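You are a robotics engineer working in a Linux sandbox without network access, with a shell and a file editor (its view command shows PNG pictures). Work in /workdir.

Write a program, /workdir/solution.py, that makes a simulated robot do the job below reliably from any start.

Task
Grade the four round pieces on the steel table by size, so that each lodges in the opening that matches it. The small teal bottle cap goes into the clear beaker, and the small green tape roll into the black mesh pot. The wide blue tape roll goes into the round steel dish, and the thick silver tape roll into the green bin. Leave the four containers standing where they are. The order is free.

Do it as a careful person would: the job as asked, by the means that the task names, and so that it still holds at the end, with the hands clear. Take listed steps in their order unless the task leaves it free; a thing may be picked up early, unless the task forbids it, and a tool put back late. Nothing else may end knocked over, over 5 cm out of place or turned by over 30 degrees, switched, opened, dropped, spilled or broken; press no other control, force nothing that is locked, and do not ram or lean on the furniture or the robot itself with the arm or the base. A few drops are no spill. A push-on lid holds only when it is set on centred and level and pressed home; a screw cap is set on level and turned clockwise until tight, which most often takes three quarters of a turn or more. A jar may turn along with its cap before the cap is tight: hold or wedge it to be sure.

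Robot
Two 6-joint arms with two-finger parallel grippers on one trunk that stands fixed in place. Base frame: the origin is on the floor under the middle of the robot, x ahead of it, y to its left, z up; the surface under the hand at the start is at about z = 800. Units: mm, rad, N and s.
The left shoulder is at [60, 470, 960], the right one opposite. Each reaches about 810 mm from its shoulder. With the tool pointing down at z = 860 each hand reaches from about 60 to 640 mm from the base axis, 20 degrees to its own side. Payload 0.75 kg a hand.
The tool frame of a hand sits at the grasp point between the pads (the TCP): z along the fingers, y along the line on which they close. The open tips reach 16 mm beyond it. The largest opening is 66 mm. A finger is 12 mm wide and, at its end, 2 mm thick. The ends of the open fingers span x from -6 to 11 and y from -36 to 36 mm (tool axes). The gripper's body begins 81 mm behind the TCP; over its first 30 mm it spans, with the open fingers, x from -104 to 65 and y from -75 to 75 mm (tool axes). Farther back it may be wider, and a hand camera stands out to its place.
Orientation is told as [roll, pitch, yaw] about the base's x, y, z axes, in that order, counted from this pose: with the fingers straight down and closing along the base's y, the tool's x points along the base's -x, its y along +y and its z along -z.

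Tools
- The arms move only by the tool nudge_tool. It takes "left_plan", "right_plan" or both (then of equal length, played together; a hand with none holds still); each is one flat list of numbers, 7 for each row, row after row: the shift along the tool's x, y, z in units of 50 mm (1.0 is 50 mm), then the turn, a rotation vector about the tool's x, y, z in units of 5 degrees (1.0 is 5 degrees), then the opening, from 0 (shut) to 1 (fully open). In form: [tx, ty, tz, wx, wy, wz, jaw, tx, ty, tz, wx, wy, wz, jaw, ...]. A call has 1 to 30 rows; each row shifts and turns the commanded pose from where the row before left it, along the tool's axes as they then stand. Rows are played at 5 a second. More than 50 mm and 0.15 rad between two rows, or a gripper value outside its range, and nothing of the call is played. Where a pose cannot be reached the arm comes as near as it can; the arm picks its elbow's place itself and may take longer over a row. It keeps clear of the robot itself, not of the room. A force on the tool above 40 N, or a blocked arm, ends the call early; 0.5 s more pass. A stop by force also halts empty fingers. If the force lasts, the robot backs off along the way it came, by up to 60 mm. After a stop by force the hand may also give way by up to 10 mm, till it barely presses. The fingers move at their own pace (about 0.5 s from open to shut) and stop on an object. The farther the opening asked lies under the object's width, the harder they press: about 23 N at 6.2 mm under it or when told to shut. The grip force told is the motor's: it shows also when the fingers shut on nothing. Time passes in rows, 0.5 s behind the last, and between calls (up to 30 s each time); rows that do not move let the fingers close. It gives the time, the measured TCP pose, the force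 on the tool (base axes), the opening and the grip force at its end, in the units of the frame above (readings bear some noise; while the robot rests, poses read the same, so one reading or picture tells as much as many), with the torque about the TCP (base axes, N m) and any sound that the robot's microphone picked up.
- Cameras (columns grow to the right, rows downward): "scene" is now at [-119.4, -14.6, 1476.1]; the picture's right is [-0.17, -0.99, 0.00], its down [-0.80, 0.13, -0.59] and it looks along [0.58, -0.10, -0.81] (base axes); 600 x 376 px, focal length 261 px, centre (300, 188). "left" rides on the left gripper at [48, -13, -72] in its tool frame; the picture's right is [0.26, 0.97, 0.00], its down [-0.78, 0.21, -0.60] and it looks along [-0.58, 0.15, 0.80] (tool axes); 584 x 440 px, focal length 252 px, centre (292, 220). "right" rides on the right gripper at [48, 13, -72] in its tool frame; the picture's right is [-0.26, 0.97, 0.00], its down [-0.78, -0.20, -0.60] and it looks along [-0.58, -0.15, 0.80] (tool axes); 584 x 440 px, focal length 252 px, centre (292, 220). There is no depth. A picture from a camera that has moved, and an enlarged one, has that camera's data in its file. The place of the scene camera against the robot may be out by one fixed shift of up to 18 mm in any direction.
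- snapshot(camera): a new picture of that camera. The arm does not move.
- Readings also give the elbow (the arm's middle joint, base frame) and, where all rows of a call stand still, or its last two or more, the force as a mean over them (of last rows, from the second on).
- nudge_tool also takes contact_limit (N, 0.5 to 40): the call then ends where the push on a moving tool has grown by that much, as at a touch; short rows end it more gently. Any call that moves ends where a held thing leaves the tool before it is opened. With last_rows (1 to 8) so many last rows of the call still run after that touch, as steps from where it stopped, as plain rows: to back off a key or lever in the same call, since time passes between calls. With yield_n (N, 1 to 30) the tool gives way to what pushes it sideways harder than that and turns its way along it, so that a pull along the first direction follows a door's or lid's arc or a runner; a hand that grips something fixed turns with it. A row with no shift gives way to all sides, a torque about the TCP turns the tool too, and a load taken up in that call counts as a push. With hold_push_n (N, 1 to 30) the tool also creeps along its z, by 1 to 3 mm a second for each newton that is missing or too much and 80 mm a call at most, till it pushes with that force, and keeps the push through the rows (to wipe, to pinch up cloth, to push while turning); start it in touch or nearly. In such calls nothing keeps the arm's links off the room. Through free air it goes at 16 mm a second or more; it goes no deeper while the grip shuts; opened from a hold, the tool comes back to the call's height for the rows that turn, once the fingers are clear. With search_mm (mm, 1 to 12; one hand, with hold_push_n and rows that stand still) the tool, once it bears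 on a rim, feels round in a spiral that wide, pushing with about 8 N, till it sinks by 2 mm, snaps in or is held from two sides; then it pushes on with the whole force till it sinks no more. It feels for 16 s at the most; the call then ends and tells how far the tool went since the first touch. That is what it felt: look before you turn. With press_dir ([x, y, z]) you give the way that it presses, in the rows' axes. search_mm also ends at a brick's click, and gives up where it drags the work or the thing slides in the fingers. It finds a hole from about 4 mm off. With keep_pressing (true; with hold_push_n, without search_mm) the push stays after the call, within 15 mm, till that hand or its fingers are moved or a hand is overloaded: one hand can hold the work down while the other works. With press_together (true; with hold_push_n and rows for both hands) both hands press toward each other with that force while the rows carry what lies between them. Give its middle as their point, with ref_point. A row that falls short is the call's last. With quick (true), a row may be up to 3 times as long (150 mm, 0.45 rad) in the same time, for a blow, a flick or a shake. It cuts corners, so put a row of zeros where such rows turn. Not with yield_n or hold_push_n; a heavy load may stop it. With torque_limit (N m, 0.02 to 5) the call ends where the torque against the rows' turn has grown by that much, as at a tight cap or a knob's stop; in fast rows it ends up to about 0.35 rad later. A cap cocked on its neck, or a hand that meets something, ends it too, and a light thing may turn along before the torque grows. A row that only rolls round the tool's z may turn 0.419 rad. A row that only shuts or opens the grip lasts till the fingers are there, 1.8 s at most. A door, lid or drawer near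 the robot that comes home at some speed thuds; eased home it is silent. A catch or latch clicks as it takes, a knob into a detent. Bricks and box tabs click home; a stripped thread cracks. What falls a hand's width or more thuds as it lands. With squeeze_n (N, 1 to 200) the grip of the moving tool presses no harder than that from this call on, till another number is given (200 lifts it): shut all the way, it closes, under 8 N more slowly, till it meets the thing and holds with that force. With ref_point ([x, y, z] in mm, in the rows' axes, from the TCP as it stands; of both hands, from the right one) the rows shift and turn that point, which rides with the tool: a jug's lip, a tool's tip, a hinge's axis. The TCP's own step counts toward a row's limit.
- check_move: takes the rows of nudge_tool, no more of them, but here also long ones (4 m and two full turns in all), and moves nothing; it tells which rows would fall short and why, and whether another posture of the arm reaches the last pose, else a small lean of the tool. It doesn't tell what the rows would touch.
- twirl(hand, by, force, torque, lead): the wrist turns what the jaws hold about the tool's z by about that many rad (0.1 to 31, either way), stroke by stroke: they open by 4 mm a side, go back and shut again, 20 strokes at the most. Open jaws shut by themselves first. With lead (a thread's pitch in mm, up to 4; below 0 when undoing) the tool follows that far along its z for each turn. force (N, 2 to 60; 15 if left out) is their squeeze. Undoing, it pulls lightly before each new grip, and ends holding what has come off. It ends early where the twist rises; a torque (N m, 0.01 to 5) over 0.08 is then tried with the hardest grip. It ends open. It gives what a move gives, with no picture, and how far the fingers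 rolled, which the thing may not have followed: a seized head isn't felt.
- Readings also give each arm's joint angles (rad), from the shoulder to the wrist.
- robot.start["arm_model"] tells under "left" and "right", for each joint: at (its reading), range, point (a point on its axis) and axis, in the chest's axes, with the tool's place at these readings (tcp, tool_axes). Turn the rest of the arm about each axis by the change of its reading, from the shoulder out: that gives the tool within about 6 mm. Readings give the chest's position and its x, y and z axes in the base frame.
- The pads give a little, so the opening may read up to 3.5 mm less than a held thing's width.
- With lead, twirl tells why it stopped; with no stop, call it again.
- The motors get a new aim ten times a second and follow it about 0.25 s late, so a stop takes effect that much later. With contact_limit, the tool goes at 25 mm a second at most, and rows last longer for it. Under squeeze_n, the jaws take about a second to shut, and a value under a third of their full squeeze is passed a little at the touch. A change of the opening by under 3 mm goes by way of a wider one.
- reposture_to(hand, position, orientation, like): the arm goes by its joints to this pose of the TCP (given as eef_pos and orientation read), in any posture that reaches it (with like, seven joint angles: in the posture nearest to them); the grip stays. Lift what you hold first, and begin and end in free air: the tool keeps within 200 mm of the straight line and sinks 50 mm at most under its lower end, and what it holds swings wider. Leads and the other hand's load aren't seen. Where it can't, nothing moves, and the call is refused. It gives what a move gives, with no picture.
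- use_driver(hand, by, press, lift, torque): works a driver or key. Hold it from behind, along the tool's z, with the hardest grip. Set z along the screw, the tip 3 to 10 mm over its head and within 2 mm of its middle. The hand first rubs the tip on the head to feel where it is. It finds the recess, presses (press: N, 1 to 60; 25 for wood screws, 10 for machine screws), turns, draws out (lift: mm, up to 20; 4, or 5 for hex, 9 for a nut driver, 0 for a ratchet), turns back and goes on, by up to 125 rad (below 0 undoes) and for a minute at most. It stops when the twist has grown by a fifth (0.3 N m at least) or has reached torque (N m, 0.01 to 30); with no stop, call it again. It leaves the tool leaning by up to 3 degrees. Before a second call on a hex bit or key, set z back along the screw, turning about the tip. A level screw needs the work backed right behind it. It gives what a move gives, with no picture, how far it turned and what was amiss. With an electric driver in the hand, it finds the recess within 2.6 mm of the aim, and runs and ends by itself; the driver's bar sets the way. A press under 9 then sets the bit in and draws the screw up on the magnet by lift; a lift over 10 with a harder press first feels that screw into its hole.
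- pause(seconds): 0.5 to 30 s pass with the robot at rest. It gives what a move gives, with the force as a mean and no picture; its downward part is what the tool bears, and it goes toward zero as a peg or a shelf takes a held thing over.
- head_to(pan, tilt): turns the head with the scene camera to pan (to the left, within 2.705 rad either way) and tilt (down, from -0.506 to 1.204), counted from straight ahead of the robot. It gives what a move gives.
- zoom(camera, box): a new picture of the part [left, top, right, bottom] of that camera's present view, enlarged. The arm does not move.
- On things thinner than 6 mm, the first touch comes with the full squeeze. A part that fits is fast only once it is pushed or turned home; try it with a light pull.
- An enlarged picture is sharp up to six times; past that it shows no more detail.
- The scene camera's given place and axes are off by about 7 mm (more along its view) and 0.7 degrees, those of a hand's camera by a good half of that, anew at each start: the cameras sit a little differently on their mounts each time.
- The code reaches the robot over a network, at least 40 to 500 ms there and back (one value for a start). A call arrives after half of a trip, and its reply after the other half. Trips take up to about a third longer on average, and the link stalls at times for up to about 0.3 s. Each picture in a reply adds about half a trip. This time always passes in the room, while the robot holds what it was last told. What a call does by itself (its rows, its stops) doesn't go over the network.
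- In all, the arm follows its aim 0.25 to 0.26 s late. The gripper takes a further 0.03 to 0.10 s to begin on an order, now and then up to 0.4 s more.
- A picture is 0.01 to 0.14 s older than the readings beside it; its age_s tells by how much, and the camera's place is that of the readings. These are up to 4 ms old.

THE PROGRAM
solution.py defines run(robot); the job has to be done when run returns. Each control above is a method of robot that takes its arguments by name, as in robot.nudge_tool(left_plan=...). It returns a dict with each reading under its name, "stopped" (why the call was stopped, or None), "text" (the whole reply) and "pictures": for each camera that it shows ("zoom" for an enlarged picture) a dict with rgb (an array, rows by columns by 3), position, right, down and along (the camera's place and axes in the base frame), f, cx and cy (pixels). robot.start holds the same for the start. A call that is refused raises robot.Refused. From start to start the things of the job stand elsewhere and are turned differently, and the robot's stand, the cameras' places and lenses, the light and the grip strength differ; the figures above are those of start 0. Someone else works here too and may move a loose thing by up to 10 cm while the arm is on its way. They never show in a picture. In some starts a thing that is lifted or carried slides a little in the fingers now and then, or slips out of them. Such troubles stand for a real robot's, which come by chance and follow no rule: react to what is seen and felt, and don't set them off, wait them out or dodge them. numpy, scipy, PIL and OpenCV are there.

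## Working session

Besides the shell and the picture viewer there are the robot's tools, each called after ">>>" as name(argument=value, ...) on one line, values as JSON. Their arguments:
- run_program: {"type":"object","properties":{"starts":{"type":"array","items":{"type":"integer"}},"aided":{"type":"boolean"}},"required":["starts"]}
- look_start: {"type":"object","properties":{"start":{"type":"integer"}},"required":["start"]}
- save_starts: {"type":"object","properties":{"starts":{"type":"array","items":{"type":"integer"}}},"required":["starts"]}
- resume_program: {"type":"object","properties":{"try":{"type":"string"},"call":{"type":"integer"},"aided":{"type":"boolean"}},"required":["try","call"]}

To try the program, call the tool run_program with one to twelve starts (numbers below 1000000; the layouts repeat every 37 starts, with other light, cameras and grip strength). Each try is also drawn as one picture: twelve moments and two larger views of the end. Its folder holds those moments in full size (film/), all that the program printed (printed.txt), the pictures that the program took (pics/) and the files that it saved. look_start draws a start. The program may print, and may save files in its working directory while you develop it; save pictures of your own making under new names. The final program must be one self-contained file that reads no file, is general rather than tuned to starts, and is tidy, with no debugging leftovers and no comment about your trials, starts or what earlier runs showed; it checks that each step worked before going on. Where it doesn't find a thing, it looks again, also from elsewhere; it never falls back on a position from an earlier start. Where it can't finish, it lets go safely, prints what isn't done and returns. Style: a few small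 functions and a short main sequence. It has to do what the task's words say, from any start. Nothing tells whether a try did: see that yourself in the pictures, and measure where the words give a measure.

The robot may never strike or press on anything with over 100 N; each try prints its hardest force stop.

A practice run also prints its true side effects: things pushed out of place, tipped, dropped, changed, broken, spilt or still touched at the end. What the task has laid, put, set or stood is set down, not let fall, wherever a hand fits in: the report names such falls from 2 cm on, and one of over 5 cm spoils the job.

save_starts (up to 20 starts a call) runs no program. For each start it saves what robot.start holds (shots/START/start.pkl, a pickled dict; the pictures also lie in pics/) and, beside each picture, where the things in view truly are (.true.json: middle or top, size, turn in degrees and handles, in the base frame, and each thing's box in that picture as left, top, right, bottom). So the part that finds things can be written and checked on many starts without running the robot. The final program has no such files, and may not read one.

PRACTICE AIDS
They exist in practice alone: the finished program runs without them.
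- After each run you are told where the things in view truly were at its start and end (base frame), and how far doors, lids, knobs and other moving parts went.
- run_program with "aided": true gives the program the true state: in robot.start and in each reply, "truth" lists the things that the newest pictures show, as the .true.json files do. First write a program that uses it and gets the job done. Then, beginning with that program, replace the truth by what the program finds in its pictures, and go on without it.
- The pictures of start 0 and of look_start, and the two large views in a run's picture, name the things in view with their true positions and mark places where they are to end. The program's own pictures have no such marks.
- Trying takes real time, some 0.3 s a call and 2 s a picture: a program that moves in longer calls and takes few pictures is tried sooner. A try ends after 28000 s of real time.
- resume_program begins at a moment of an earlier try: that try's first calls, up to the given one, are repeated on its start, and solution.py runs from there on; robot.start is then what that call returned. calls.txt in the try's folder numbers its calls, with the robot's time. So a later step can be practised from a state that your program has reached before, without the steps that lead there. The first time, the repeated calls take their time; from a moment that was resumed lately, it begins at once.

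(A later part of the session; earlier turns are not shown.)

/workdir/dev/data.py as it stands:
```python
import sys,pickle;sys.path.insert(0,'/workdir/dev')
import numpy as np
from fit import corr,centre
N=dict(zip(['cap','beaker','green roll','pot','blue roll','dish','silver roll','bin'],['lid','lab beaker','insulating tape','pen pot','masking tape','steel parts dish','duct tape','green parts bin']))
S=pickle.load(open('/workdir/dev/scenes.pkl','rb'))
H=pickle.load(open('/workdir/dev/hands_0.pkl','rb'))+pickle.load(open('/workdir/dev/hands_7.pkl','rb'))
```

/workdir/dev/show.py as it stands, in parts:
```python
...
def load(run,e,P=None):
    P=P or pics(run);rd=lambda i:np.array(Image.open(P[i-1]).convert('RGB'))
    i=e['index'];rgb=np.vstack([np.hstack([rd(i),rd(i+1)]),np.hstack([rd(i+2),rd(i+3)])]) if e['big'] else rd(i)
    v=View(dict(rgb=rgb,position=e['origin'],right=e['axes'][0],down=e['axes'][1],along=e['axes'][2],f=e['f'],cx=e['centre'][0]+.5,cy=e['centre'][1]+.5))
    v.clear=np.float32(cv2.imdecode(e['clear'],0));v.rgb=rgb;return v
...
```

```bash
cd /workdir; sed -n 660,930p dev/core.py; cat dev/build.sh dev/tail.py
```

```text
# ---------------------------------------------------------------- steps

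def view_from_above(arm, target, distance):
    """A picture from where the hand's camera sees the target past the fingers, or None if that is out of reach."""
    bearing, options = arm.bearing(target), []
    for lean in range(0, 51, 5):
        rotation = hand_rotation(bearing, lean, bearing)
        nearest, way = target - rotation @ arm.camera.position, -rotation @ SIGHT_LINE
        position = nearest + way * max(distance, (arm.cruise_height(rotation) - nearest[2]) / way[2])
        options.append((arm.strain(position, rotation) + 0.2 * lean, position, rotation))
    cost, position, rotation = min(options, key=lambda option: option[0])
    if np.isinf(cost):
        return None
    arm.rise()
    arm.move(position, rotation)
    return arm.look()


def first_sight(arm, name, things):
    """Finds a thing with the hand's camera. All but the small pieces also show how far the hand is askew."""
    guess = things[name]._replace(position=things[name].position + arm.shift)
    view = view_from_above(arm, guess.position, max(160, 2.7 * np.linalg.norm(SHAPES[name].outline[0])))
    shows_tilt = name not in JOBS or is_wide(name)
    seen = view and locate_any_way_up(view, name, guess, (48, 48, 24), tilt=5 * shows_tilt)
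    if not seen:
        arm.shift = np.zeros(3)
        raise Setback(f"the {arm.side} hand does not find the {name} where it was seen")
    if is_on_edge(seen):
        return seen
    level = arm.level
    arm.straighten(guess.rotation @ seen.rotation.T, np.array([shows_tilt, shows_tilt, name == "bin"], float))
    righting = arm.level @ level.T
    seen = Pose(arm.position + righting @ (seen.position - arm.position), righting @ seen.rotation)
    arm.shift = seen.position - things[name].position
    return seen


def sight_again(arm, name, seen, span):
    """A closer look, or None. Past a wide roll too little shows to tell a height or tilt by, or where the bin is."""
    view = arm.look()
    if name == "bin":
        return None
    depth, tilt, sink = (0, 0, 2) if is_wide(arm.load) else (span / 2, 3, 8)
    return locate(view, name, seen, (span, span, depth), tilt=tilt, sink=sink, share=PARTLY)


def check_unmoved(robot, name, things):
    """Asks the scene camera, for when the load hides the container from the hand's."""
    now = on_table(scene_view(robot), name, things[name], (110, 110))
    if now and np.linalg.norm(now.position - things[name].position) > 30:
        raise Setback(f"the {name} has been moved")


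def home_in(arm, name, seen, rotation, offset):
    """Comes down to just over a thing, looking on the way. Offset gives the goal of the TCP from the thing's origin."""
    for gap in (CLEARANCE, 12, 8, 8, 8):
        height = seen.position[2] + gap - (arm.tips() @ rotation[2]).min()
        if arm.lower(at_height(seen.position + offset(), height), rotation, 40) > 8:
            raise Setback(f"something is in the way over the {name}")
        again = sight_again(arm, name, seen, 21 if gap == CLEARANCE else 12)
        if not again and not is_wide(arm.load):
            raise Setback(f"the {name} is no longer under the hand")
        seen = again or seen
        if gap < CLEARANCE and np.linalg.norm((seen.position + offset() - arm.position)[:2]) < 2.5:
            break
    return seen


def tip_over(arm, piece, seen, things):
    """Lays a piece that stands on its edge flat, by a push near its top toward the side with more room."""
    radius, half = SHAPES[piece].outline.max(), SHAPES[piece].height / 2
    centre, bearing = middle(piece, seen), arm.bearing(seen.position)
    hand, heights, options = np.vstack([fingers(0), arm.body]), height_maps(things, piece)[0], []
    for sense, lean in lattice([-1, 1], [0, 15, 30]):
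        way, rotation = sense * at_height(seen.rotation[:, 2], 0), hand_rotation(bearing, lean, bearing)
        stroke = centre + 0.6 * radius * UP - 16 * rotation[:, 2] + np.outer([-half - 32, half], way)
        landing = centre + (half + radius) * way - arm.shift
        crowding = heights.lowest(landing[None], circle(radius))[0] - TABLE
        overlap = (heights.lowest(stroke - arm.shift, hand @ rotation.T) - stroke[:, 2]).clip(0).max()
        outside = (abs(landing[:2] - TABLE_MIDDLE) - INNER_SPAN).clip(0).sum()
        cost = crowding + 20 * overlap + 3 * outside + arm.strain(stroke, rotation).max() + 0.3 * lean
        options.append((cost, stroke, rotation))
    cost, (start, end), rotation = min(options, key=lambda option: option[0])
    if cost > 200:
        raise Setback(f"there is no room to lay the {piece} flat")
    arm.jaw = 0
    arm.move_over(start, rotation)
    arm.lower(start, rotation, 24)
    arm.nudge(end, rotation, 6)


def pick(arm, piece, seen, things):
    cost, grip, rotation = plan_grasp(arm, piece, things)
    if np.isinf(cost):
        raise Setback(f"the {arm.side} hand cannot take the {piece} to its container")
    arm.jaw, offset = pick_opening(piece), -rotation @ grip.position
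    arm.move_over(seen.position + offset, rotation)
    seen = home_in(arm, piece, seen, rotation, lambda: offset)
    arm.shift = seen.position - things[piece].position
    if arm.lower(seen.position + offset, rotation, 12) > 6:
        raise Setback(f"the fingers did not get down to the {piece}")
    arm.set_jaw(0)
    if abs(arm.opening - JOBS[piece].grip_width) > 5:
        arm.set_jaw(pick_opening(piece))
        raise Setback(f"the fingers missed the {piece}")
    arm.load, arm.grip, arm.taken_from = piece, grip, Pose(arm.position, rotation)


def carry(arm, position, rotation, heights):
    """Takes the load over to a position, lifted no higher than it takes to clear what stands on the way."""
    hand, twist = np.vstack([arm.tips(), arm.body]), turn_of(arm.rotation.T @ rotation)
    swath, way = arm.position - arm.shift + circle(12, 0, 6), position - arm.position
    lowest = max(heights.lowest(swath + part * way, hand @ (arm.rotation @ turn(part * twist)).T).max()
                 for part in np.linspace(0, 1, 20))
    arm.move_over(position, rotation, lowest + arm.shift[2] + CLEARANCE - 6)


def let_go(arm):
    """Opens the fingers. A small piece may stay hanging on one, so they shut again to feel whether it has gone."""
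    piece, arm.load = arm.load, None
    for attempt in range(4):
        arm.set_jaw(release_opening(piece))
        if is_wide(piece):
            return
        if attempt:
            arm.nudge(arm.position - 6 * arm.rotation[:, 2], arm.rotation, 6)
        arm.set_jaw(0)
        if arm.opening < 5:
            return
    arm.load = piece
    raise Setback(f"the {piece} did not leave the fingers")


def put_back(arm):
    position, rotation, _ = arm.taken_from
    arm.move_over(position, rotation)
    arm.lower(position, rotation, 12)
    piece, arm.load = arm.load, None
    arm.set_jaw(pick_opening(piece))


def place(arm, seen, things):
    piece, name = arm.load, JOBS[arm.load].container

    def offset():
        return spot - rotation @ middle(piece, arm.grip)

    # The bin has to be sighted from afar, so the close look at the piece tells its place better.
    if name == "bin" and np.linalg.norm(things[name].position + arm.shift - seen.position) < 40:
        seen = seen._replace(position=things[name].position + arm.shift)
    maps = height_maps(things, piece)
    cost, spot, rotation = plan_release(arm, piece, arm.grip, things, maps)
    if np.isinf(cost):
        raise Setback(f"the {arm.side} hand cannot reach into the {name}")
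    carry(arm, seen.position + offset(), rotation, maps[1])
    seen = home_in(arm, name, seen, rotation, offset)
    if is_wide(piece):
        check_unmoved(arm.robot, name, things)
    if arm.lower(seen.position + offset(), rotation, 12) > 12:
        raise Setback(f"the {piece} did not go down into the {name}")
    if not is_wide(piece) and not sight_again(arm, name, seen, 9):
        check_unmoved(arm.robot, name, things)
    let_go(arm)


def places_to_look(robot, name, things):
    """A piece's container, the last known place, where a piece seems to stand on its edge, then the whole table."""
    if name in JOBS:
        yield things[JOBS[name].container].position
    if name in things:
        yield things[name].position
    if name in JOBS:
        view = scene_view(robot)
        for other in things.keys() - {name}:
            view.hide_thing(other, things[other])
        on_edge = locate_on_edge(view, name, standing(name, TABLE_MIDDLE), TABLE_SPAN)
        if on_edge and on_edge.position[1] > FENCE:
            yield on_edge.position
    yield from lattice([360, 580], [-450, -200, 50, 280])


def look_for(robot, arms, name, things):
    """Looks for a thing with the hand cameras, place by place, and tells where it stands as the scene camera would."""
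    for spot in places_to_look(robot, name, things):
        arm = min(arms, key=lambda arm: np.linalg.norm(spot[:2] - arm.shoulder[:2]))
        guess = Pose(standing(name, spot).position + arm.shift, np.eye(3))
        view = view_from_above(arm, guess.position, 280)
        seen = view and locate_any_way_up(view, name, guess, (150, 150, 18), any_turn=True)
        arm.park()
        if seen:
            return standing(name, middle(name, seen) - arm.shift, seen.rotation if name == "bin" else np.eye(3))
    raise Missing(f"the {name} is nowhere to be seen")


def is_sorted(robot, arms, piece, things, fresh):
    """Whether the piece lies in its container. What the last survey missed of the two is looked for by hand."""
    container = JOBS[piece].container
    for name in (container, piece):
        if name not in fresh:
            things[name] = look_for(robot, arms, name, things)
    offset = (things[piece].position - things[container].position) @ things[container].rotation
    return (abs(offset[:2]) < SHAPES[container].outline[:, :2].max(0) - 12).all()


def carry_over(arms, piece, things):
    arm = min(arms, key=lambda arm: plan_grasp(arm, piece, things)[0])
    container = first_sight(arm, JOBS[piece].container, things)
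    seen = first_sight(arm, piece, things)
    if is_on_edge(seen):
        tip_over(arm, piece, seen, things)
    else:
        pick(arm, piece, seen, things)
        place(arm, container, things)


def clear_away(arm):
    if arm.load:
        put_back(arm)
    arm.park()


def look_over(robot, arms, things):
    """Clears the view, notes where the things are now, and tells which were seen."""
    for arm in arms:
        clear_away(arm)
    fresh = survey(robot)
    things.update(fresh)
    return fresh


def sort_piece(robot, arms, piece, things, fresh):
    """Works on a piece till it is seen in its container. Gives the survey that showed it there, or None."""
    for attempt in range(TRIES + 1):
        try:
            fresh = fresh or look_over(robot, arms, things)
            if is_sorted(robot, arms, piece, things, fresh):
                return fresh
            if attempt < TRIES:
                carry_over(arms, piece, things)
        except (Setback, robot.Refused) as setback:
            print(f"Setback: {setback}.")
        except Missing as missing:
            print(f"Giving up: {missing}.")
            break
        fresh = None
    print(f"Not done: the {piece} was not seen in the {JOBS[piece].container}.")
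    for arm in arms:
        with suppress(Setback, robot.Refused):
            clear_away(arm)
    return None


def run(robot):
    arms = [Arm(robot, side) for side in ("left", "right")]
    robot.head_to(pan=-0.15, tilt=0.85)
    things, fresh = {}, None
    for piece in JOBS:
        fresh = sort_piece(robot, arms, piece, things, fresh)
#!/bin/bash
cat /workdir/dev/core.py /workdir/dev/tail.py > /workdir/solution.py


# ================= development logging (not part of the final program) =================
import pickle as _pk, time as _time, traceback as _tb
_LOG, _TXT, _STATE = [], [], dict(truth=None, pic=0, clock=0, calls=0)
_NAMES = dict(zip(['cap','beaker','green roll','pot','blue roll','dish','silver roll','bin'],['lid','lab beaker','insulating tape','pen pot','masking tape','steel parts dish','duct tape','green parts bin']))
def _say(*a): _TXT.append('%5.1f #%d ' % (_STATE['clock'], _STATE['calls']) + ' '.join(str(np.round(x, 1)) if isinstance(x, (np.ndarray, float, np.floating)) else str(x) for x in a))
def _true(name):
    t = [t for t in _STATE['truth'] or [] if t['name'] == _NAMES[name]]
    return t[0] if t else None
class _Proxy:
    def __init__(s, robot):
        s._r = robot; s.start = dict(robot.start); s.Refused = robot.Refused
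        if 'left' not in (s.start.get('pictures') or {}):
            s.start['pictures'] = {c: s.snapshot(camera=c)['pictures'][c] for c in ('scene', 'left', 'right')}
            s.start.setdefault('arm_model', {'left': {'point': [[60.0, 470.0, -48.1], [60.0, 470.0, 0.0], [60.0, 470.0, 0.0], [102.2, 469.9, 302.9], [300.0, 469.5, 332.4], [398.9, 469.2, 347.1], [397.8, 469.4, 242.3]]}, 'right': {'point': [[60.0, -470.0, -48.0], [60.0, -470.0, 0.0], [60.0, -470.0, 0.0], [109.7, -451.0, 301.2], [293.8, -380.5, 335.0], [385.9, -345.2, 351.8], [384.9, -345.6, 247.1]]}}); s.start.setdefault('chest position', [0, 0, 960])
    def __getattr__(s, k):
        def call(**kw):
            r = getattr(s._r, k)(**kw); _STATE['calls'] += 1
            _STATE['clock'] = r.get('clock', _STATE['clock'])
            if r.get('pictures'):
                _STATE['pic'] += 1; _STATE['truth'] = r.get('truth')
                for p in r['pictures'].values(): p['index'] = _STATE['pic']
            if k == 'nudge_tool':
                h = 'left' if 'left_plan' in kw else 'right'
                snd = [l for l in r['text'].split('\n') if 'sound' in l.lower() or 'heard' in l.lower()]
                _say('   nudge', h[0], len(kw[h + '_plan']) // 7, np.array(r[h + '_eef_pos']), np.degrees(r[h + '_orientation']), 'F', np.array(r[h + '_ft_force']), 'open', r[h + '_opening'], 'grip', r[h + '_finger_force'], r['stopped'] or '', *snd)
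            return r
        return call
_init0 = View.__init__
def _init(s, picture):
    _init0(s, picture); s.index = picture.get('index', 0)
View.__init__ = _init
_fit0 = fit
def fit(view, edges, step, guess, span, turns=(0,), slack=(8, 8, 8, 0, 0, 0)):
    t0 = _time.process_time(); r = _fit0(view, edges, step, guess, span, turns, slack)
    name = next((n for n in SHAPES if SHAPES[n].edges is edges), 'fingers')
    t = _true(name) if name in SHAPES else None
    _LOG.append(dict(name=name, index=view.index, big=view.f > 500, origin=view.origin.copy(), axes=view.axes.copy(), f=view.f, centre=view.centre, clear=cv2.imencode('.png', np.uint8(view.clear))[1], guess=tuple(guess), span=span, turns=turns, slack=slack, result=tuple(r), truth=_STATE['truth'], clock=_STATE['clock']))
    extra = ['vs true', r.position - np.r_[t['centre'][:2], t['foot_top_z'][1]]] if t else []
    _say(' fit', 'scene' if view.f > 500 else 'hand', 'pic%d' % view.index, name, 'score %.2f' % r.score, r.position, 'moved', r.position - guess.position if span[0] < 200 else '', *extra, '%.1fs' % (_time.process_time() - t0))
    return r
def _wrap(name):
    f = globals()[name]
    def g(*a, **k):
        _say(name, *[x for x in a if isinstance(x, str)])
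        try: r = f(*a, **k)
        except Setback as e:
            _say('SETBACK', name, e); raise
        if name == 'plan_grasp' and r[1] is not None: _say('plan', a[0].side, r[0], 'lean', np.degrees(np.arccos(min(1, -r[2][2, 2]))))
        if name == 'first_sight': _say('shift', a[0].shift, 'skew', a[0].skew, 'mount', np.median(a[0].mount_errors, 0) if a[0].mount_errors else None)
        if name == 'home_in':
            arm = a[0]; goal = r.position + a[4](); _say('homed', a[1], 'goal', goal, 'off', goal - arm.position)
            if arm.load and _true(arm.load) and _true(a[1]):
                c = placed(-SHAPES[arm.load].height / 2 * UP, arm.grip); believed = arm.position + arm.rotation @ c - r.position
                true = np.subtract(_true(arm.load)['centre'], [*_true(a[1])['centre'][:2], _true(a[1])['foot_top_z'][1]])
                _say('CHECK', a[1], 'grip', arm.grip.position, 'want', (goal + a[3] @ c - r.position), 'believed', believed, 'ERROR', true - believed)
        return r
    globals()[name] = g
for _n in ('survey', 'first_sight', 'plan_grasp', 'home_in', 'pick', 'place', 'tip_over', 'carry', 'let_go', 'put_back', 'look_for'): _wrap(_n)
_run0 = run
def run(robot):
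    t0 = _time.time()
    try: _run0(_Proxy(robot))
    except Exception:
        _say(_tb.format_exc()); print(_tb.format_exc()[-600:])
    finally:
        print('clock %.0f real %.0f calls %d' % (_STATE['clock'], _time.time() - t0, _STATE['calls']))
        open('log.txt', 'w').write('\n'.join(_TXT) + '\n'); _pk.dump(_LOG, open('log.pkl', 'wb'))
```

```bash
cd /workdir; cp dev/core.py solution.py; cat dev/t_trunk.py; cat dev/t_plan.py; python3 -c "
import json
d=json.load(open('runs/029_start33/trunk.json'))
print(type(d), len(d))
for r in d[:80]: print(r)
"; ls runs | tail -30
```

```text
import re, json
def rows_to(arm, position, rotation, downs):
    way, twist = position - arm.position, turn_of(arm.read_rotation.T @ rotation)
    rows = [(*(way @ arm.read_rotation / 50), *(twist / 5), 0.7)]
    rows += [(*(-d * UP @ rotation / 50), 0, 0, 0, 0.7) for d in downs]
    return [float(v) for r in rows for v in r]

def run(robot):
    out = []
    for side, ys in (("right", (-520, -430, -330, -196, -60)), ("left", (200, 400))):
        arm = Arm(robot, side)
        for y in ys:
            for x in (130, 160, 180, 200, 220, 240):
                for yaw, lean in ((0, 0), (30, 0), (60, 0), (90, 0), (-45, 0), (45, 20), (0, 20), (0, 40)):
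                    yaw = -yaw * arm.sign
                    r = robot.check_move(**{side + "_plan": rows_to(arm, np.array([x, y, 955.]), hand_rotation(yaw, lean, yaw), [5] * 29)})
                    m = re.search(r"row (\d+): (.*?);", r["text"])
                    out.append((side, x, y, yaw, lean, int(m.group(1)) if m else 0, m.group(2) if m else "", r["text"][:200]))
    json.dump(out, open("trunk.json", "w"))
import sys,pickle,time,json
from core import *
from data import N,centre
class R: pass
for s in (map(int,sys.argv[1].split(',')) if len(sys.argv)>1 else range(20)):
    r=R();r.start=pickle.load(open(f'/workdir/shots/{s}/start.pkl','rb'))
    tr=json.load(open(f'/workdir/shots/{s}/pics/000_scene.true.json'));tr=tr['things'] if isinstance(tr,dict) else tr
    T={t['name']:t for t in tr}
    things={n:standing(n,centre(T[N[n]]),turn(UP*T[N[n]]['yaw']*(n=='bin'))) for n in SHAPES}
    arms=[Arm(r,h) for h in('left','right')];line=str(s)
    for piece,job in JOBS.items():
        t0=time.time()
        arm=min(arms,key=lambda arm:max(np.linalg.norm((things[n].position-arm.shoulder)[:2])+e for n,e in((piece,50),(job.container,0))))
        d=[np.linalg.norm((things[n].position-arm.shoulder)[:2]) for n in(piece,job.container)]
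        c,g,Rr=plan_grasp(arm,piece,things)
        line+=' | %s %d %d '%(arm.side[0],*d)
        if g is None: line+='NONE';continue
        c2,spot,R2=plan_release(arm,piece,g,things,height_maps(things,piece))
        yaw=lambda R,n:(np.degrees(np.arctan2(-R[0,1],R[1,1]))-arm.bearing(things[n].position)+180)%360-180
        fall=spot[2]-SHAPES[job.container].hollow[-1][0,2]-SHAPES[piece].height/2
        line+='L%d y%d c%d>L%d y%d t%d f%d'%(round(np.degrees(np.arccos(-Rr[2,2]))),yaw(Rr,piece),c-c2,round(np.degrees(np.arccos(-R2[2,2]))),yaw(R2,job.container),np.degrees(np.arccos(min(1,(R2@g.rotation)[2,2]))),fall)
        things[piece]=standing(piece,things[job.container].position+spot)
    print(line,'%.1fs'%(time.time()-t0))
<class 'list'> 336
['right', 130, -520, 0, 0, 1, "the arm would meet the robot's body", "right hand would fall short: row 1, 2, 3, 4, 5, 6, 7, 8, 9, 10, 11, 12, 13, 14, 15, 16, 17, 18, 19, 20, 21, 22, 23, 24, 25, 26, 27, 28, 29, 30 (row 1: the arm would meet the robot's body; short by 9.0"]
['right', 130, -520, 30, 0, 1, "the arm would meet the robot's body", "right hand would fall short: row 1, 2, 3, 4, 5, 6, 7, 8, 9, 10, 11, 12, 13, 14, 15, 16, 17, 18, 19, 20, 21, 22, 23, 24, 25, 26, 27, 28, 29, 30 (row 1: the arm would meet the robot's body; short by 29."]
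['right', 130, -520, 60, 0, 1, "the arm would meet the robot's body", "right hand would fall short: row 1, 2, 3, 4, 5, 6, 7, 8, 9, 10, 11, 12, 13, 14, 15, 16, 17, 18, 19, 20, 21, 22, 23, 24, 25, 26, 27, 28, 29, 30 (row 1: the arm would meet the robot's body; short by 33."]
['right', 130, -520, 90, 0, 1, "the arm would meet the robot's body", "right hand would fall short: row 1, 2, 3, 4, 5, 6, 7, 8, 9, 10, 11, 12, 13, 14, 15, 16, 17, 18, 19, 20, 21, 22, 23, 24, 25, 26, 27, 28, 29, 30 (row 1: the arm would meet the robot's body; short by 31."]
['right', 130, -520, -45, 0, 6, "the arm would meet the robot's body", "right hand would fall short: row 6, 7, 8, 9, 10, 11, 12, 13, 14, 15, 16, 17, 18, 19, 20, 21, 22, 23, 24, 25, 26, 27, 28, 29, 30 (row 6: the arm would meet the robot's body; short by 6.0 mm and 0.0 rad"]
['right', 130, -520, 45, 20, 1, "the arm would meet the robot's body", "right hand would fall short: row 1, 2, 3, 4, 5, 6, 7, 8, 9, 10, 11, 12, 13, 14, 15, 16, 17, 18, 19, 20, 21, 22, 23, 24, 25, 26, 27, 28, 29, 30 (row 1: the arm would meet the robot's body; short by 45."]
['right', 130, -520, 0, 20, 1, "the arm would meet the robot's body", "right hand would fall short: row 1, 2, 3, 4, 5, 6, 7, 8, 9, 10, 11, 12, 13, 14, 15, 16, 17, 18, 19, 20, 21, 22, 23, 24, 25, 26, 27, 28, 29, 30 (row 1: the arm would meet the robot's body; short by 31."]
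['right', 130, -520, 0, 40, 1, "the arm would meet the robot's body", "right hand would fall short: row 1, 2, 3, 4, 5, 6, 7, 8, 9, 10, 11, 12, 13, 14, 15, 16, 17, 18, 19, 20, 21, 22, 23, 24, 25, 26, 27, 28, 29, 30 (row 1: the arm would meet the robot's body; short by 87."]
['right', 160, -520, 0, 0, 9, "the arm would meet the robot's body", "right hand would fall short: row 9, 10, 11, 12, 13, 14, 15, 16, 17, 18, 19, 20, 21, 22, 23, 24, 25, 26, 27, 28, 29, 30 (row 9: the arm would meet the robot's body; short by 7.0 mm and 0.0 rad; no clea"]
['right', 160, -520, 30, 0, 6, "the arm would meet the robot's body", "right hand would fall short: row 6, 7, 8, 9, 10, 11, 12, 13, 14, 15, 16, 17, 18, 19, 20, 21, 22, 23, 24, 25, 26, 27, 28, 29, 30 (row 6: the arm would meet the robot's body; short by 7.0 mm and 0.0 rad"]
['right', 160, -520, 60, 0, 5, "the arm would meet the robot's body", "right hand would fall short: row 5, 6, 7, 8, 9, 10, 11, 12, 13, 14, 15, 16, 17, 18, 19, 20, 21, 22, 23, 24, 25, 26, 27, 28, 29, 30 (row 5: the arm would meet the robot's body; short by 5.0 mm and 0.0 "]
['right', 160, -520, 90, 0, 5, "the arm would meet the robot's body", "right hand would fall short: row 5, 6, 7, 8, 9, 10, 11, 12, 13, 14, 15, 16, 17, 18, 19, 20, 21, 22, 23, 24, 25, 26, 27, 28, 29, 30 (row 5: the arm would meet the robot's body; short by 3.0 mm and 0.0 "]
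['right', 160, -520, -45, 0, 8, "the arm would meet the robot's body", "right hand would fall short: row 8, 9, 10, 11, 12, 13, 14, 15, 16, 17, 18, 19, 20, 21, 22, 23, 24, 25, 26, 27, 28, 29, 30 (row 8: the arm would meet the robot's body; short by 5.0 mm and 0.0 rad; no c"]
['right', 160, -520, 45, 20, 5, "the arm would meet the robot's body", "right hand would fall short: row 5, 6, 7, 8, 9, 10, 11, 12, 13, 14, 15, 16, 17, 18, 19, 20, 21, 22, 23, 24, 25, 26, 27, 28, 29, 30 (row 5: the arm would meet the robot's body; short by 5.0 mm and 0.0 "]
['right', 160, -520, 0, 20, 9, "the arm would meet the robot's body", "right hand would fall short: row 9, 10, 11, 12, 13, 14, 15, 16, 17, 18, 19, 20, 21, 22, 23, 24, 25, 26, 27, 28, 29, 30 (row 9: the arm would meet the robot's body; short by 6.0 mm and 0.0 rad; no clea"]
['right', 160, -520, 0, 40, 1, "the arm can't take that pose from this posture", "right hand would fall short: row 1, 2, 3, 4, 5, 6, 7, 8, 9, 10, 11, 12, 13, 14, 15, 16, 17, 18, 19, 20, 21, 22, 23, 24, 25, 26, 27, 28, 29, 30 (row 1: the arm can't take that pose from this posture; s"]
['right', 180, -520, 0, 0, 20, "the arm would meet the robot's body", "right hand would fall short: row 20, 21, 22, 23, 24, 25, 26, 27, 28, 29, 30 (row 20: the arm would meet the robot's body; short by 6.0 mm and 0.0 rad; no clear posture reaches the last pose from here)"]
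['right', 180, -520, 30, 0, 9, "the arm would meet the robot's body", "right hand would fall short: row 9, 10, 11, 12, 13, 14, 15, 16, 17, 18, 19, 20, 21, 22, 23, 24, 25, 26, 27, 28, 29, 30 (row 9: the arm would meet the robot's body; short by 3.0 mm and 0.0 rad; no clea"]
['right', 180, -520, 60, 0, 8, "the arm would meet the robot's body", "right hand would fall short: row 8, 9, 10, 11, 12, 13, 14, 15, 16, 17, 18, 19, 20, 21, 22, 23, 24, 25, 26, 27, 28, 29, 30 (row 8: the arm would meet the robot's body; short by 7.0 mm and 0.0 rad; no c"]
['right', 180, -520, 90, 0, 8, "the arm would meet the robot's body", "right hand would fall short: row 8, 9, 10, 11, 12, 13, 14, 15, 16, 17, 18, 19, 20, 21, 22, 23, 24, 25, 26, 27, 28, 29, 30 (row 8: the arm would meet the robot's body; short by 4.0 mm and 0.0 rad; no c"]
['right', 180, -520, -45, 0, 12, "the arm would meet the robot's body", "right hand would fall short: row 12, 13, 14, 15, 16, 17, 18, 19, 20, 21, 22, 23, 24, 25, 26, 27, 28, 29, 30 (row 12: the arm would meet the robot's body; short by 4.0 mm and 0.0 rad; no clear posture "]
['right', 180, -520, 45, 20, 8, "the arm would meet the robot's body", "right hand would fall short: row 8, 9, 10, 11, 12, 13, 14, 15, 16, 17, 18, 19, 20, 21, 22, 23, 24, 25, 26, 27, 28, 29, 30 (row 8: the arm would meet the robot's body; short by 4.0 mm and 0.0 rad; no c"]
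['right', 180, -520, 0, 20, 13, "the arm would meet the robot's body", "right hand would fall short: row 13, 14, 15, 16, 17, 18, 19, 20, 21, 22, 23, 24, 25, 26, 27, 28, 29, 30 (row 13: the arm would meet the robot's body; short by 3.0 mm and 0.0 rad; no clear posture reac"]
['right', 180, -520, 0, 40, 1, "the arm can't take that pose from this posture", "right hand would fall short: row 1, 2, 3, 4, 5, 6, 7, 8, 9, 10, 11, 12, 13, 14, 15, 16, 17, 18, 19, 20, 21, 22, 23, 24, 25, 26, 27, 28, 29, 30 (row 1: the arm can't take that pose from this posture; s"]
['right', 200, -520, 0, 0, 25, "the arm would meet the robot's body", "right hand would fall short: row 25, 26, 27, 28, 29, 30 (row 25: the arm would meet the robot's body; short by 6.0 mm and 0.0 rad; no clear posture reaches the last pose from here; it does with the to"]
['right', 200, -520, 30, 0, 19, "the arm would meet the robot's body", "right hand would fall short: row 19, 20, 21, 22, 23, 24, 25, 26, 27, 28, 29, 30 (row 19: the arm would meet the robot's body; short by 6.0 mm and 0.0 rad; no clear posture reaches the last pose from h"]
['right', 200, -520, 60, 0, 14, "the arm would meet the robot's body", "right hand would fall short: row 14, 15, 16, 17, 18, 19, 20, 21, 22, 23, 24, 25, 26, 27, 28, 29, 30 (row 14: the arm would meet the robot's body; short by 7.0 mm and 0.0 rad; no clear posture reaches "]
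['right', 200, -520, 90, 0, 14, "the arm would meet the robot's body", "right hand would fall short: row 14, 15, 16, 17, 18, 19, 20, 21, 22, 23, 24, 25, 26, 27, 28, 29, 30 (row 14: the arm would meet the robot's body; short by 4.0 mm and 0.0 rad; no clear posture reaches "]
['right', 200, -520, -45, 0, 22, "the arm would meet the robot's body", "right hand would fall short: row 22, 23, 24, 25, 26, 27, 28, 29, 30 (row 22: the arm would meet the robot's body; short by 3.0 mm and 0.0 rad; no clear posture reaches the last pose from here)"]
['right', 200, -520, 45, 20, 14, "the arm would meet the robot's body", "right hand would fall short: row 14, 15, 16, 17, 18, 19, 20, 21, 22, 23, 24, 25, 26, 27, 28, 29, 30 (row 14: the arm would meet the robot's body; short by 6.0 mm and 0.0 rad; no clear posture reaches "]
['right', 200, -520, 0, 20, 17, "the arm would meet the robot's body", "right hand would fall short: row 17, 18, 19, 20, 21, 22, 23, 24, 25, 26, 27, 28, 29, 30 (row 17: the arm would meet the robot's body; short by 7.0 mm and 0.0 rad; no clear posture reaches the last pos"]
['right', 200, -520, 0, 40, 7, "the arm would meet the robot's body", "right hand would fall short: row 7, 8, 9, 10, 11, 12, 13, 14, 15, 16, 17, 18, 19, 20, 21, 22, 23, 24, 25, 26, 27, 28, 29, 30 (row 7: the arm would meet the robot's body; short by 5.0 mm and 0.0 rad; n"]
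['right', 220, -520, 0, 0, 29, "the arm would meet the robot's body", "right hand would fall short: row 29, 30 (row 29: the arm would meet the robot's body; short by 3.0 mm and 0.0 rad; no clear posture reaches the last pose from here; it does with the tool turned by [-0"]
['right', 220, -520, 30, 0, 29, "the arm would meet the robot's body", "right hand would fall short: row 29, 30 (row 29: the arm would meet the robot's body; short by 7.0 mm and 0.0 rad; no clear posture reaches the last pose from here; it does with the tool turned by [-0"]
['right', 220, -520, 60, 0, 22, "the arm would meet the robot's body", "right hand would fall short: row 22, 23, 24, 25, 26, 27, 28, 29, 30 (row 22: the arm would meet the robot's body; short by 6.0 mm and 0.0 rad; no clear posture reaches the last pose from here; it does"]
['right', 220, -520, 90, 0, 22, "the arm would meet the robot's body", "right hand would fall short: row 22, 23, 24, 25, 26, 27, 28, 29, 30 (row 22: the arm would meet the robot's body; short by 3.0 mm and 0.0 rad; no clear posture reaches the last pose from here; it does"]
['right', 220, -520, -45, 0, 29, "the arm would meet the robot's body", "right hand would fall short: row 29, 30 (row 29: the arm would meet the robot's body; short by 4.0 mm and 0.0 rad; no clear posture reaches the last pose from here; it does with the tool turned by [-0"]
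['right', 220, -520, 45, 20, 19, "the arm would meet the robot's body", "right hand would fall short: row 19, 20, 21, 22, 23, 24, 25, 26, 27, 28, 29, 30 (row 19: the arm would meet the robot's body; short by 8.0 mm and 0.0 rad; no clear posture reaches the last pose from h"]
['right', 220, -520, 0, 20, 20, "the arm would meet the robot's body", "right hand would fall short: row 20, 21, 22, 23, 24, 25, 26, 27, 28, 29, 30 (row 20: the arm would meet the robot's body; short by 6.0 mm and 0.0 rad; no clear posture reaches the last pose from here;"]
['right', 220, -520, 0, 40, 11, "the arm would meet the robot's body", "right hand would fall short: row 11, 12, 13, 14, 15, 16, 17, 18, 19, 20, 21, 22, 23, 24, 25, 26, 27, 28, 29, 30 (row 11: the arm would meet the robot's body; short by 5.0 mm and 0.0 rad; no clear post"]
['right', 240, -520, 0, 0, 0, '', 'every row is in reach']
['right', 240, -520, 30, 0, 0, '', 'every row is in reach']
['right', 240, -520, 60, 0, 0, '', 'every row is in reach']
['right', 240, -520, 90, 0, 0, '', 'every row is in reach']
['right', 240, -520, -45, 0, 0, '', 'every row is in reach']
['right', 240, -520, 45, 20, 27, "the arm would meet the robot's body", "right hand would fall short: row 27, 28, 29, 30 (row 27: the arm would meet the robot's body; short by 7.0 mm and 0.0 rad; no clear posture reaches the last pose from here; it does with the tool turne"]
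['right', 240, -520, 0, 20, 23, "the arm would meet the robot's body", "right hand would fall short: row 23, 24, 25, 26, 27, 28, 29, 30 (row 23: the arm would meet the robot's body; short by 4.0 mm and 0.0 rad; no clear posture reaches the last pose from here; it does wit"]
['right', 240, -520, 0, 40, 14, "the arm would meet the robot's body", "right hand would fall short: row 14, 15, 16, 17, 18, 19, 20, 21, 22, 23, 24, 25, 26, 27, 28, 29, 30 (row 14: the arm would meet the robot's body; short by 5.0 mm and 0.0 rad; no clear posture reaches "]
['right', 130, -430, 0, 0, 2, "the arm would meet the robot's body", "right hand would fall short: row 2, 3, 4, 5, 6, 7, 8, 9, 10, 11, 12, 13, 14, 15, 16, 17, 18, 19, 20, 21, 22, 23, 24, 25, 26, 27, 28, 29, 30 (row 2: the arm would meet the robot's body; short by 6.0 mm"]
['right', 130, -430, 30, 0, 7, "the arm would meet the robot's body", "right hand would fall short: row 7, 8, 9, 10, 11, 12, 13, 14, 15, 16, 17, 18, 19, 20, 21, 22, 23, 24, 25, 26, 27, 28, 29, 30 (row 7: the arm would meet the robot's body; short by 5.0 mm and 0.0 rad; n"]
['right', 130, -430, 60, 0, 1, "the arm would meet the robot's body", "right hand would fall short: row 1, 2, 3, 4, 5, 6, 7, 8, 9, 10, 11, 12, 13, 14, 15, 16, 17, 18, 19, 20, 21, 22, 23, 24, 25, 26, 27, 28, 29, 30 (row 1: the arm would meet the robot's body; short by 3.0"]
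['right', 130, -430, 90, 0, 1, "the arm would meet the robot's body", "right hand would fall short: row 1, 2, 3, 4, 5, 6, 7, 8, 9, 10, 11, 12, 13, 14, 15, 16, 17, 18, 19, 20, 21, 22, 23, 24, 25, 26, 27, 28, 29, 30 (row 1: the arm would meet the robot's body; short by 14."]
['right', 130, -430, -45, 0, 1, "the arm would meet the robot's body", "right hand would fall short: row 1, 2, 3, 4, 5, 6, 7, 8, 9, 10, 11, 12, 13, 14, 15, 16, 17, 18, 19, 20, 21, 22, 23, 24, 25, 26, 27, 28, 29, 30 (row 1: the arm would meet the robot's body; short by 14."]
['right', 130, -430, 45, 20, 1, "the arm would meet the robot's body", "right hand would fall short: row 1, 2, 3, 4, 5, 6, 7, 8, 9, 10, 11, 12, 13, 14, 15, 16, 17, 18, 19, 20, 21, 22, 23, 24, 25, 26, 27, 28, 29, 30 (row 1: the arm would meet the robot's body; short by 6.0"]
['right', 130, -430, 0, 20, 1, "the arm would meet the robot's body", "right hand would fall short: row 1, 2, 3, 4, 5, 6, 7, 8, 9, 10, 11, 12, 13, 14, 15, 16, 17, 18, 19, 20, 21, 22, 23, 24, 25, 26, 27, 28, 29, 30 (row 1: the arm would meet the robot's body; short by 23."]
['right', 130, -430, 0, 40, 1, "the arm would meet the robot's body", "right hand would fall short: row 1, 2, 3, 4, 5, 6, 7, 8, 9, 10, 11, 12, 13, 14, 15, 16, 17, 18, 19, 20, 21, 22, 23, 24, 25, 26, 27, 28, 29, 30 (row 1: the arm would meet the robot's body; short by 49."]
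['right', 160, -430, 0, 0, 10, "the arm would meet the robot's body", "right hand would fall short: row 10, 11, 12, 13, 14, 15, 16, 17, 18, 19, 20, 21, 22, 23, 24, 25, 26, 27, 28, 29, 30 (row 10: the arm would meet the robot's body; short by 3.0 mm and 0.0 rad; no clear "]
['right', 160, -430, 30, 0, 10, "the arm would meet the robot's body", "right hand would fall short: row 10, 11, 12, 13, 14, 15, 16, 17, 18, 19, 20, 21, 22, 23, 24, 25, 26, 27, 28, 29, 30 (row 10: the arm would meet the robot's body; short by 5.0 mm and 0.0 rad; no clear "]
['right', 160, -430, 60, 0, 7, "the arm would meet the robot's body", "right hand would fall short: row 7, 8, 9, 10, 11, 12, 13, 14, 15, 16, 17, 18, 19, 20, 21, 22, 23, 24, 25, 26, 27, 28, 29, 30 (row 7: the arm would meet the robot's body; short by 7.0 mm and 0.0 rad; n"]
['right', 160, -430, 90, 0, 6, "the arm would meet the robot's body", "right hand would fall short: row 6, 7, 8, 9, 10, 11, 12, 13, 14, 15, 16, 17, 18, 19, 20, 21, 22, 23, 24, 25, 26, 27, 28, 29, 30 (row 6: the arm would meet the robot's body; short by 6.0 mm and 0.0 rad"]
['right', 160, -430, -45, 0, 6, "the arm would meet the robot's body", "right hand would fall short: row 6, 7, 8, 9, 10, 11, 12, 13, 14, 15, 16, 17, 18, 19, 20, 21, 22, 23, 24, 25, 26, 27, 28, 29, 30 (row 6: the arm would meet the robot's body; short by 5.0 mm and 0.0 rad"]
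['right', 160, -430, 45, 20, 9, "the arm would meet the robot's body", "right hand would fall short: row 9, 10, 11, 12, 13, 14, 15, 16, 17, 18, 19, 20, 21, 22, 23, 24, 25, 26, 27, 28, 29, 30 (row 9: the arm would meet the robot's body; short by 7.0 mm and 0.0 rad; no clea"]
['right', 160, -430, 0, 20, 5, "the arm would meet the robot's body", "right hand would fall short: row 5, 6, 7, 8, 9, 10, 11, 12, 13, 14, 15, 16, 17, 18, 19, 20, 21, 22, 23, 24, 25, 26, 27, 28, 29, 30 (row 5: the arm would meet the robot's body; short by 6.0 mm and 0.0 "]
['right', 160, -430, 0, 40, 1, "the arm would meet the robot's body", "right hand would fall short: row 1, 2, 3, 4, 5, 6, 7, 8, 9, 10, 11, 12, 13, 14, 15, 16, 17, 18, 19, 20, 21, 22, 23, 24, 25, 26, 27, 28, 29, 30 (row 1: the arm would meet the robot's body; short by 31."]
['right', 180, -430, 0, 0, 21, "the arm would meet the robot's body", "right hand would fall short: row 21, 22, 23, 24, 25, 26, 27, 28, 29, 30 (row 21: the arm would meet the robot's body; short by 4.0 mm and 0.0 rad; no clear posture reaches the last pose from here)"]
['right', 180, -430, 30, 0, 18, "the arm would meet the robot's body", "right hand would fall short: row 18, 19, 20, 21, 22, 23, 24, 25, 26, 27, 28, 29, 30 (row 18: the arm would meet the robot's body; short by 4.0 mm and 0.0 rad; no clear posture reaches the last pose fr"]
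['right', 180, -430, 60, 0, 10, "the arm would meet the robot's body", "right hand would fall short: row 10, 11, 12, 13, 14, 15, 16, 17, 18, 19, 20, 21, 22, 23, 24, 25, 26, 27, 28, 29, 30 (row 10: the arm would meet the robot's body; short by 6.0 mm and 0.0 rad; no clear "]
['right', 180, -430, 90, 0, 9, "the arm would meet the robot's body", "right hand would fall short: row 9, 10, 11, 12, 13, 14, 15, 16, 17, 18, 19, 20, 21, 22, 23, 24, 25, 26, 27, 28, 29, 30 (row 9: the arm would meet the robot's body; short by 8.0 mm and 0.0 rad; no clea"]
['right', 180, -430, -45, 0, 9, "the arm would meet the robot's body", "right hand would fall short: row 9, 10, 11, 12, 13, 14, 15, 16, 17, 18, 19, 20, 21, 22, 23, 24, 25, 26, 27, 28, 29, 30 (row 9: the arm would meet the robot's body; short by 5.0 mm and 0.0 rad; no clea"]
['right', 180, -430, 45, 20, 14, "the arm would meet the robot's body", "right hand would fall short: row 14, 15, 16, 17, 18, 19, 20, 21, 22, 23, 24, 25, 26, 27, 28, 29, 30 (row 14: the arm would meet the robot's body; short by 7.0 mm and 0.0 rad; no clear posture reaches "]
['right', 180, -430, 0, 20, 15, "the arm would meet the robot's body", "right hand would fall short: row 15, 16, 17, 18, 19, 20, 21, 22, 23, 24, 25, 26, 27, 28, 29, 30 (row 15: the arm would meet the robot's body; short by 4.0 mm and 0.0 rad; no clear posture reaches the "]
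['right', 180, -430, 0, 40, 1, "the arm would meet the robot's body", "right hand would fall short: row 1, 2, 3, 4, 5, 6, 7, 8, 9, 10, 11, 12, 13, 14, 15, 16, 17, 18, 19, 20, 21, 22, 23, 24, 25, 26, 27, 28, 29, 30 (row 1: the arm would meet the robot's body; short by 14."]
['right', 200, -430, 0, 0, 27, "the arm would meet the robot's body", "right hand would fall short: row 27, 28, 29, 30 (row 27: the arm would meet the robot's body; short by 6.0 mm and 0.0 rad; no clear posture reaches the last pose from here; it does with the tool turne"]
['right', 200, -430, 30, 0, 23, "the arm would meet the robot's body", "right hand would fall short: row 23, 24, 25, 26, 27, 28, 29, 30 (row 23: the arm would meet the robot's body; short by 5.0 mm and 0.0 rad; no clear posture reaches the last pose from here)"]
['right', 200, -430, 60, 0, 17, "the arm would meet the robot's body", "right hand would fall short: row 17, 18, 19, 20, 21, 22, 23, 24, 25, 26, 27, 28, 29, 30 (row 17: the arm would meet the robot's body; short by 3.0 mm and 0.0 rad; no clear posture reaches the last pos"]
['right', 200, -430, 90, 0, 15, "the arm would meet the robot's body", "right hand would fall short: row 15, 16, 17, 18, 19, 20, 21, 22, 23, 24, 25, 26, 27, 28, 29, 30 (row 15: the arm would meet the robot's body; short by 5.0 mm and 0.0 rad; no clear posture reaches the "]
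['right', 200, -430, -45, 0, 17, "the arm would meet the robot's body", "right hand would fall short: row 17, 18, 19, 20, 21, 22, 23, 24, 25, 26, 27, 28, 29, 30 (row 17: the arm would meet the robot's body; short by 7.0 mm and 0.0 rad; no clear posture reaches the last pos"]
['right', 200, -430, 45, 20, 18, "the arm would meet the robot's body", "right hand would fall short: row 18, 19, 20, 21, 22, 23, 24, 25, 26, 27, 28, 29, 30 (row 18: the arm would meet the robot's body; short by 7.0 mm and 0.0 rad; no clear posture reaches the last pose fr"]
['right', 200, -430, 0, 20, 19, "the arm would meet the robot's body", "right hand would fall short: row 19, 20, 21, 22, 23, 24, 25, 26, 27, 28, 29, 30 (row 19: the arm would meet the robot's body; short by 3.0 mm and 0.0 rad; no clear posture reaches the last pose from h"]
['right', 200, -430, 0, 40, 6, "the arm would meet the robot's body", "right hand would fall short: row 6, 7, 8, 9, 10, 11, 12, 13, 14, 15, 16, 17, 18, 19, 20, 21, 22, 23, 24, 25, 26, 27, 28, 29, 30 (row 6: the arm would meet the robot's body; short by 4.0 mm and 0.0 rad"]
024_start194
024_start196
024_start197
024_start198
024_start199
024_start200
024_start201
024_start202
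024_start203
024_start204
025_start20
025_start21
025_start22
025_start23
025_start24
025_start25
025_start26
025_start27
025_start28
025_start29
026_start30
026_start31
026_start32
026_start33
026_start34
026_start35
026_start36
027_start33
028_start33
029_start33
```

```bash
cd /workdir/dev; cat > t_trunk2.py <<'E'
import json
from core import *
d=json.load(open('../runs/029_start33/trunk.json'))
from collections import defaultdict
T=defaultdict(list)
for side,x,y,yaw,lean,row,why,txt in d:
    z=955-5*(row-1) if row else 805
    T[(side,y,x)].append('%4d%s'%(z,'' if not why else 'b' if 'body' in why else 'p'))
print('yaw,lean: (0,0) (30,0) (60,0) (90,0) (-45,0) (45,20) (0,20) (0,40)')
for k,v in T.items(): print(k[0][0],k[1],k[2],' '.join(v))
E
python3 t_trunk2.py
```

```text
yaw,lean: (0,0) (30,0) (60,0) (90,0) (-45,0) (45,20) (0,20) (0,40)
r -520 130  955b  955b  955b  955b  930b  955b  955b  955b
r -520 160  915b  930b  935b  935b  920b  935b  915b  955p
r -520 180  860b  915b  920b  920b  900b  920b  895b  955p
r -520 200  835b  865b  890b  890b  850b  890b  875b  925b
r -520 220  815b  815b  850b  850b  815b  865b  860b  905b
r -520 240  805  805  805  805  805  825b  845b  890b
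r -430 130  950b  925b  955b  955b  955b  955b  955b  955b
r -430 160  910b  910b  925b  930b  930b  915b  935b  955b
r -430 180  855b  870b  910b  915b  915b  890b  885b  955b
r -430 200  825b  845b  875b  885b  875b  870b  865b  930b
r -430 220  805  805  835b  840b  835b  850b  850b  890b
r -430 240  805  805  805  805  805  805  830b  880b
r -330 130  850b  845b  845b  845b  850b  850b  865b  885b
r -330 160  845b  845b  845b  845b  845b  845b  850b  870b
r -330 180  845b  845b  845b  845b  845b  845b  840b  860b
r -330 200  805  845b  845b  845b  845b  845b  805  840b
r -330 220  805  805  820b  820b  810b  820b  805  815b
r -330 240  805  805  805  805  805  805  805  810b
r -196 130  845b  845b  845b  845b  845b  845b  845b  845b
r -196 160  845b  845b  845b  845b  845b  845b  845b  845b
r -196 180  845b  840b  845b  845b  845b  845b  840b  835b
r -196 200  805  840b  845b  845b  845b  845b  805  820b
r -196 220  805  805  815b  820b  810b  820b  805  810b
r -196 240  805  805  805  805  805  805  805  805
r -60 130  840b  840b  840b  840b  840b  845b  845b  845b
r -60 160  840b  840b  840b  840b  840b  845b  845b  845b
r -60 180  840b  840b  840b  840b  840b  845b  835b  835b
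r -60 200  805  840b  840b  840b  840b  840b  805  815b
r -60 220  805  805  815b  815b  805  815b  805  805
r -60 240  805  805  805  805  805  805  805  805
l 200 130  845b  845b  845b  845b  845b  845b  845b  845b
l 200 160  845b  840b  845b  845b  845b  845b  845b  845b
l 200 180  840b  840b  840b  845b  845b  845b  840b  835b
l 200 200  805  840b  840b  840b  840b  845b  805  820b
l 200 220  805  805  815b  820b  810b  820b  805  810b
l 200 240  805  805  805  805  805  805  805  805
l 400 130  935b  925b  915b  935b  945b  925b  955b  955b
l 400 160  910b  855b  900b  920b  925b  900b  930b  955b
l 400 180  855b  845b  860b  905b  905b  890b  875b  955b
l 400 200  805  845b  845b  870b  870b  860b  850b  905b
l 400 220  805  805  820b  830b  830b  845b  820b  865b
l 400 240  805  805  805  805  805  815b  805  840b
```

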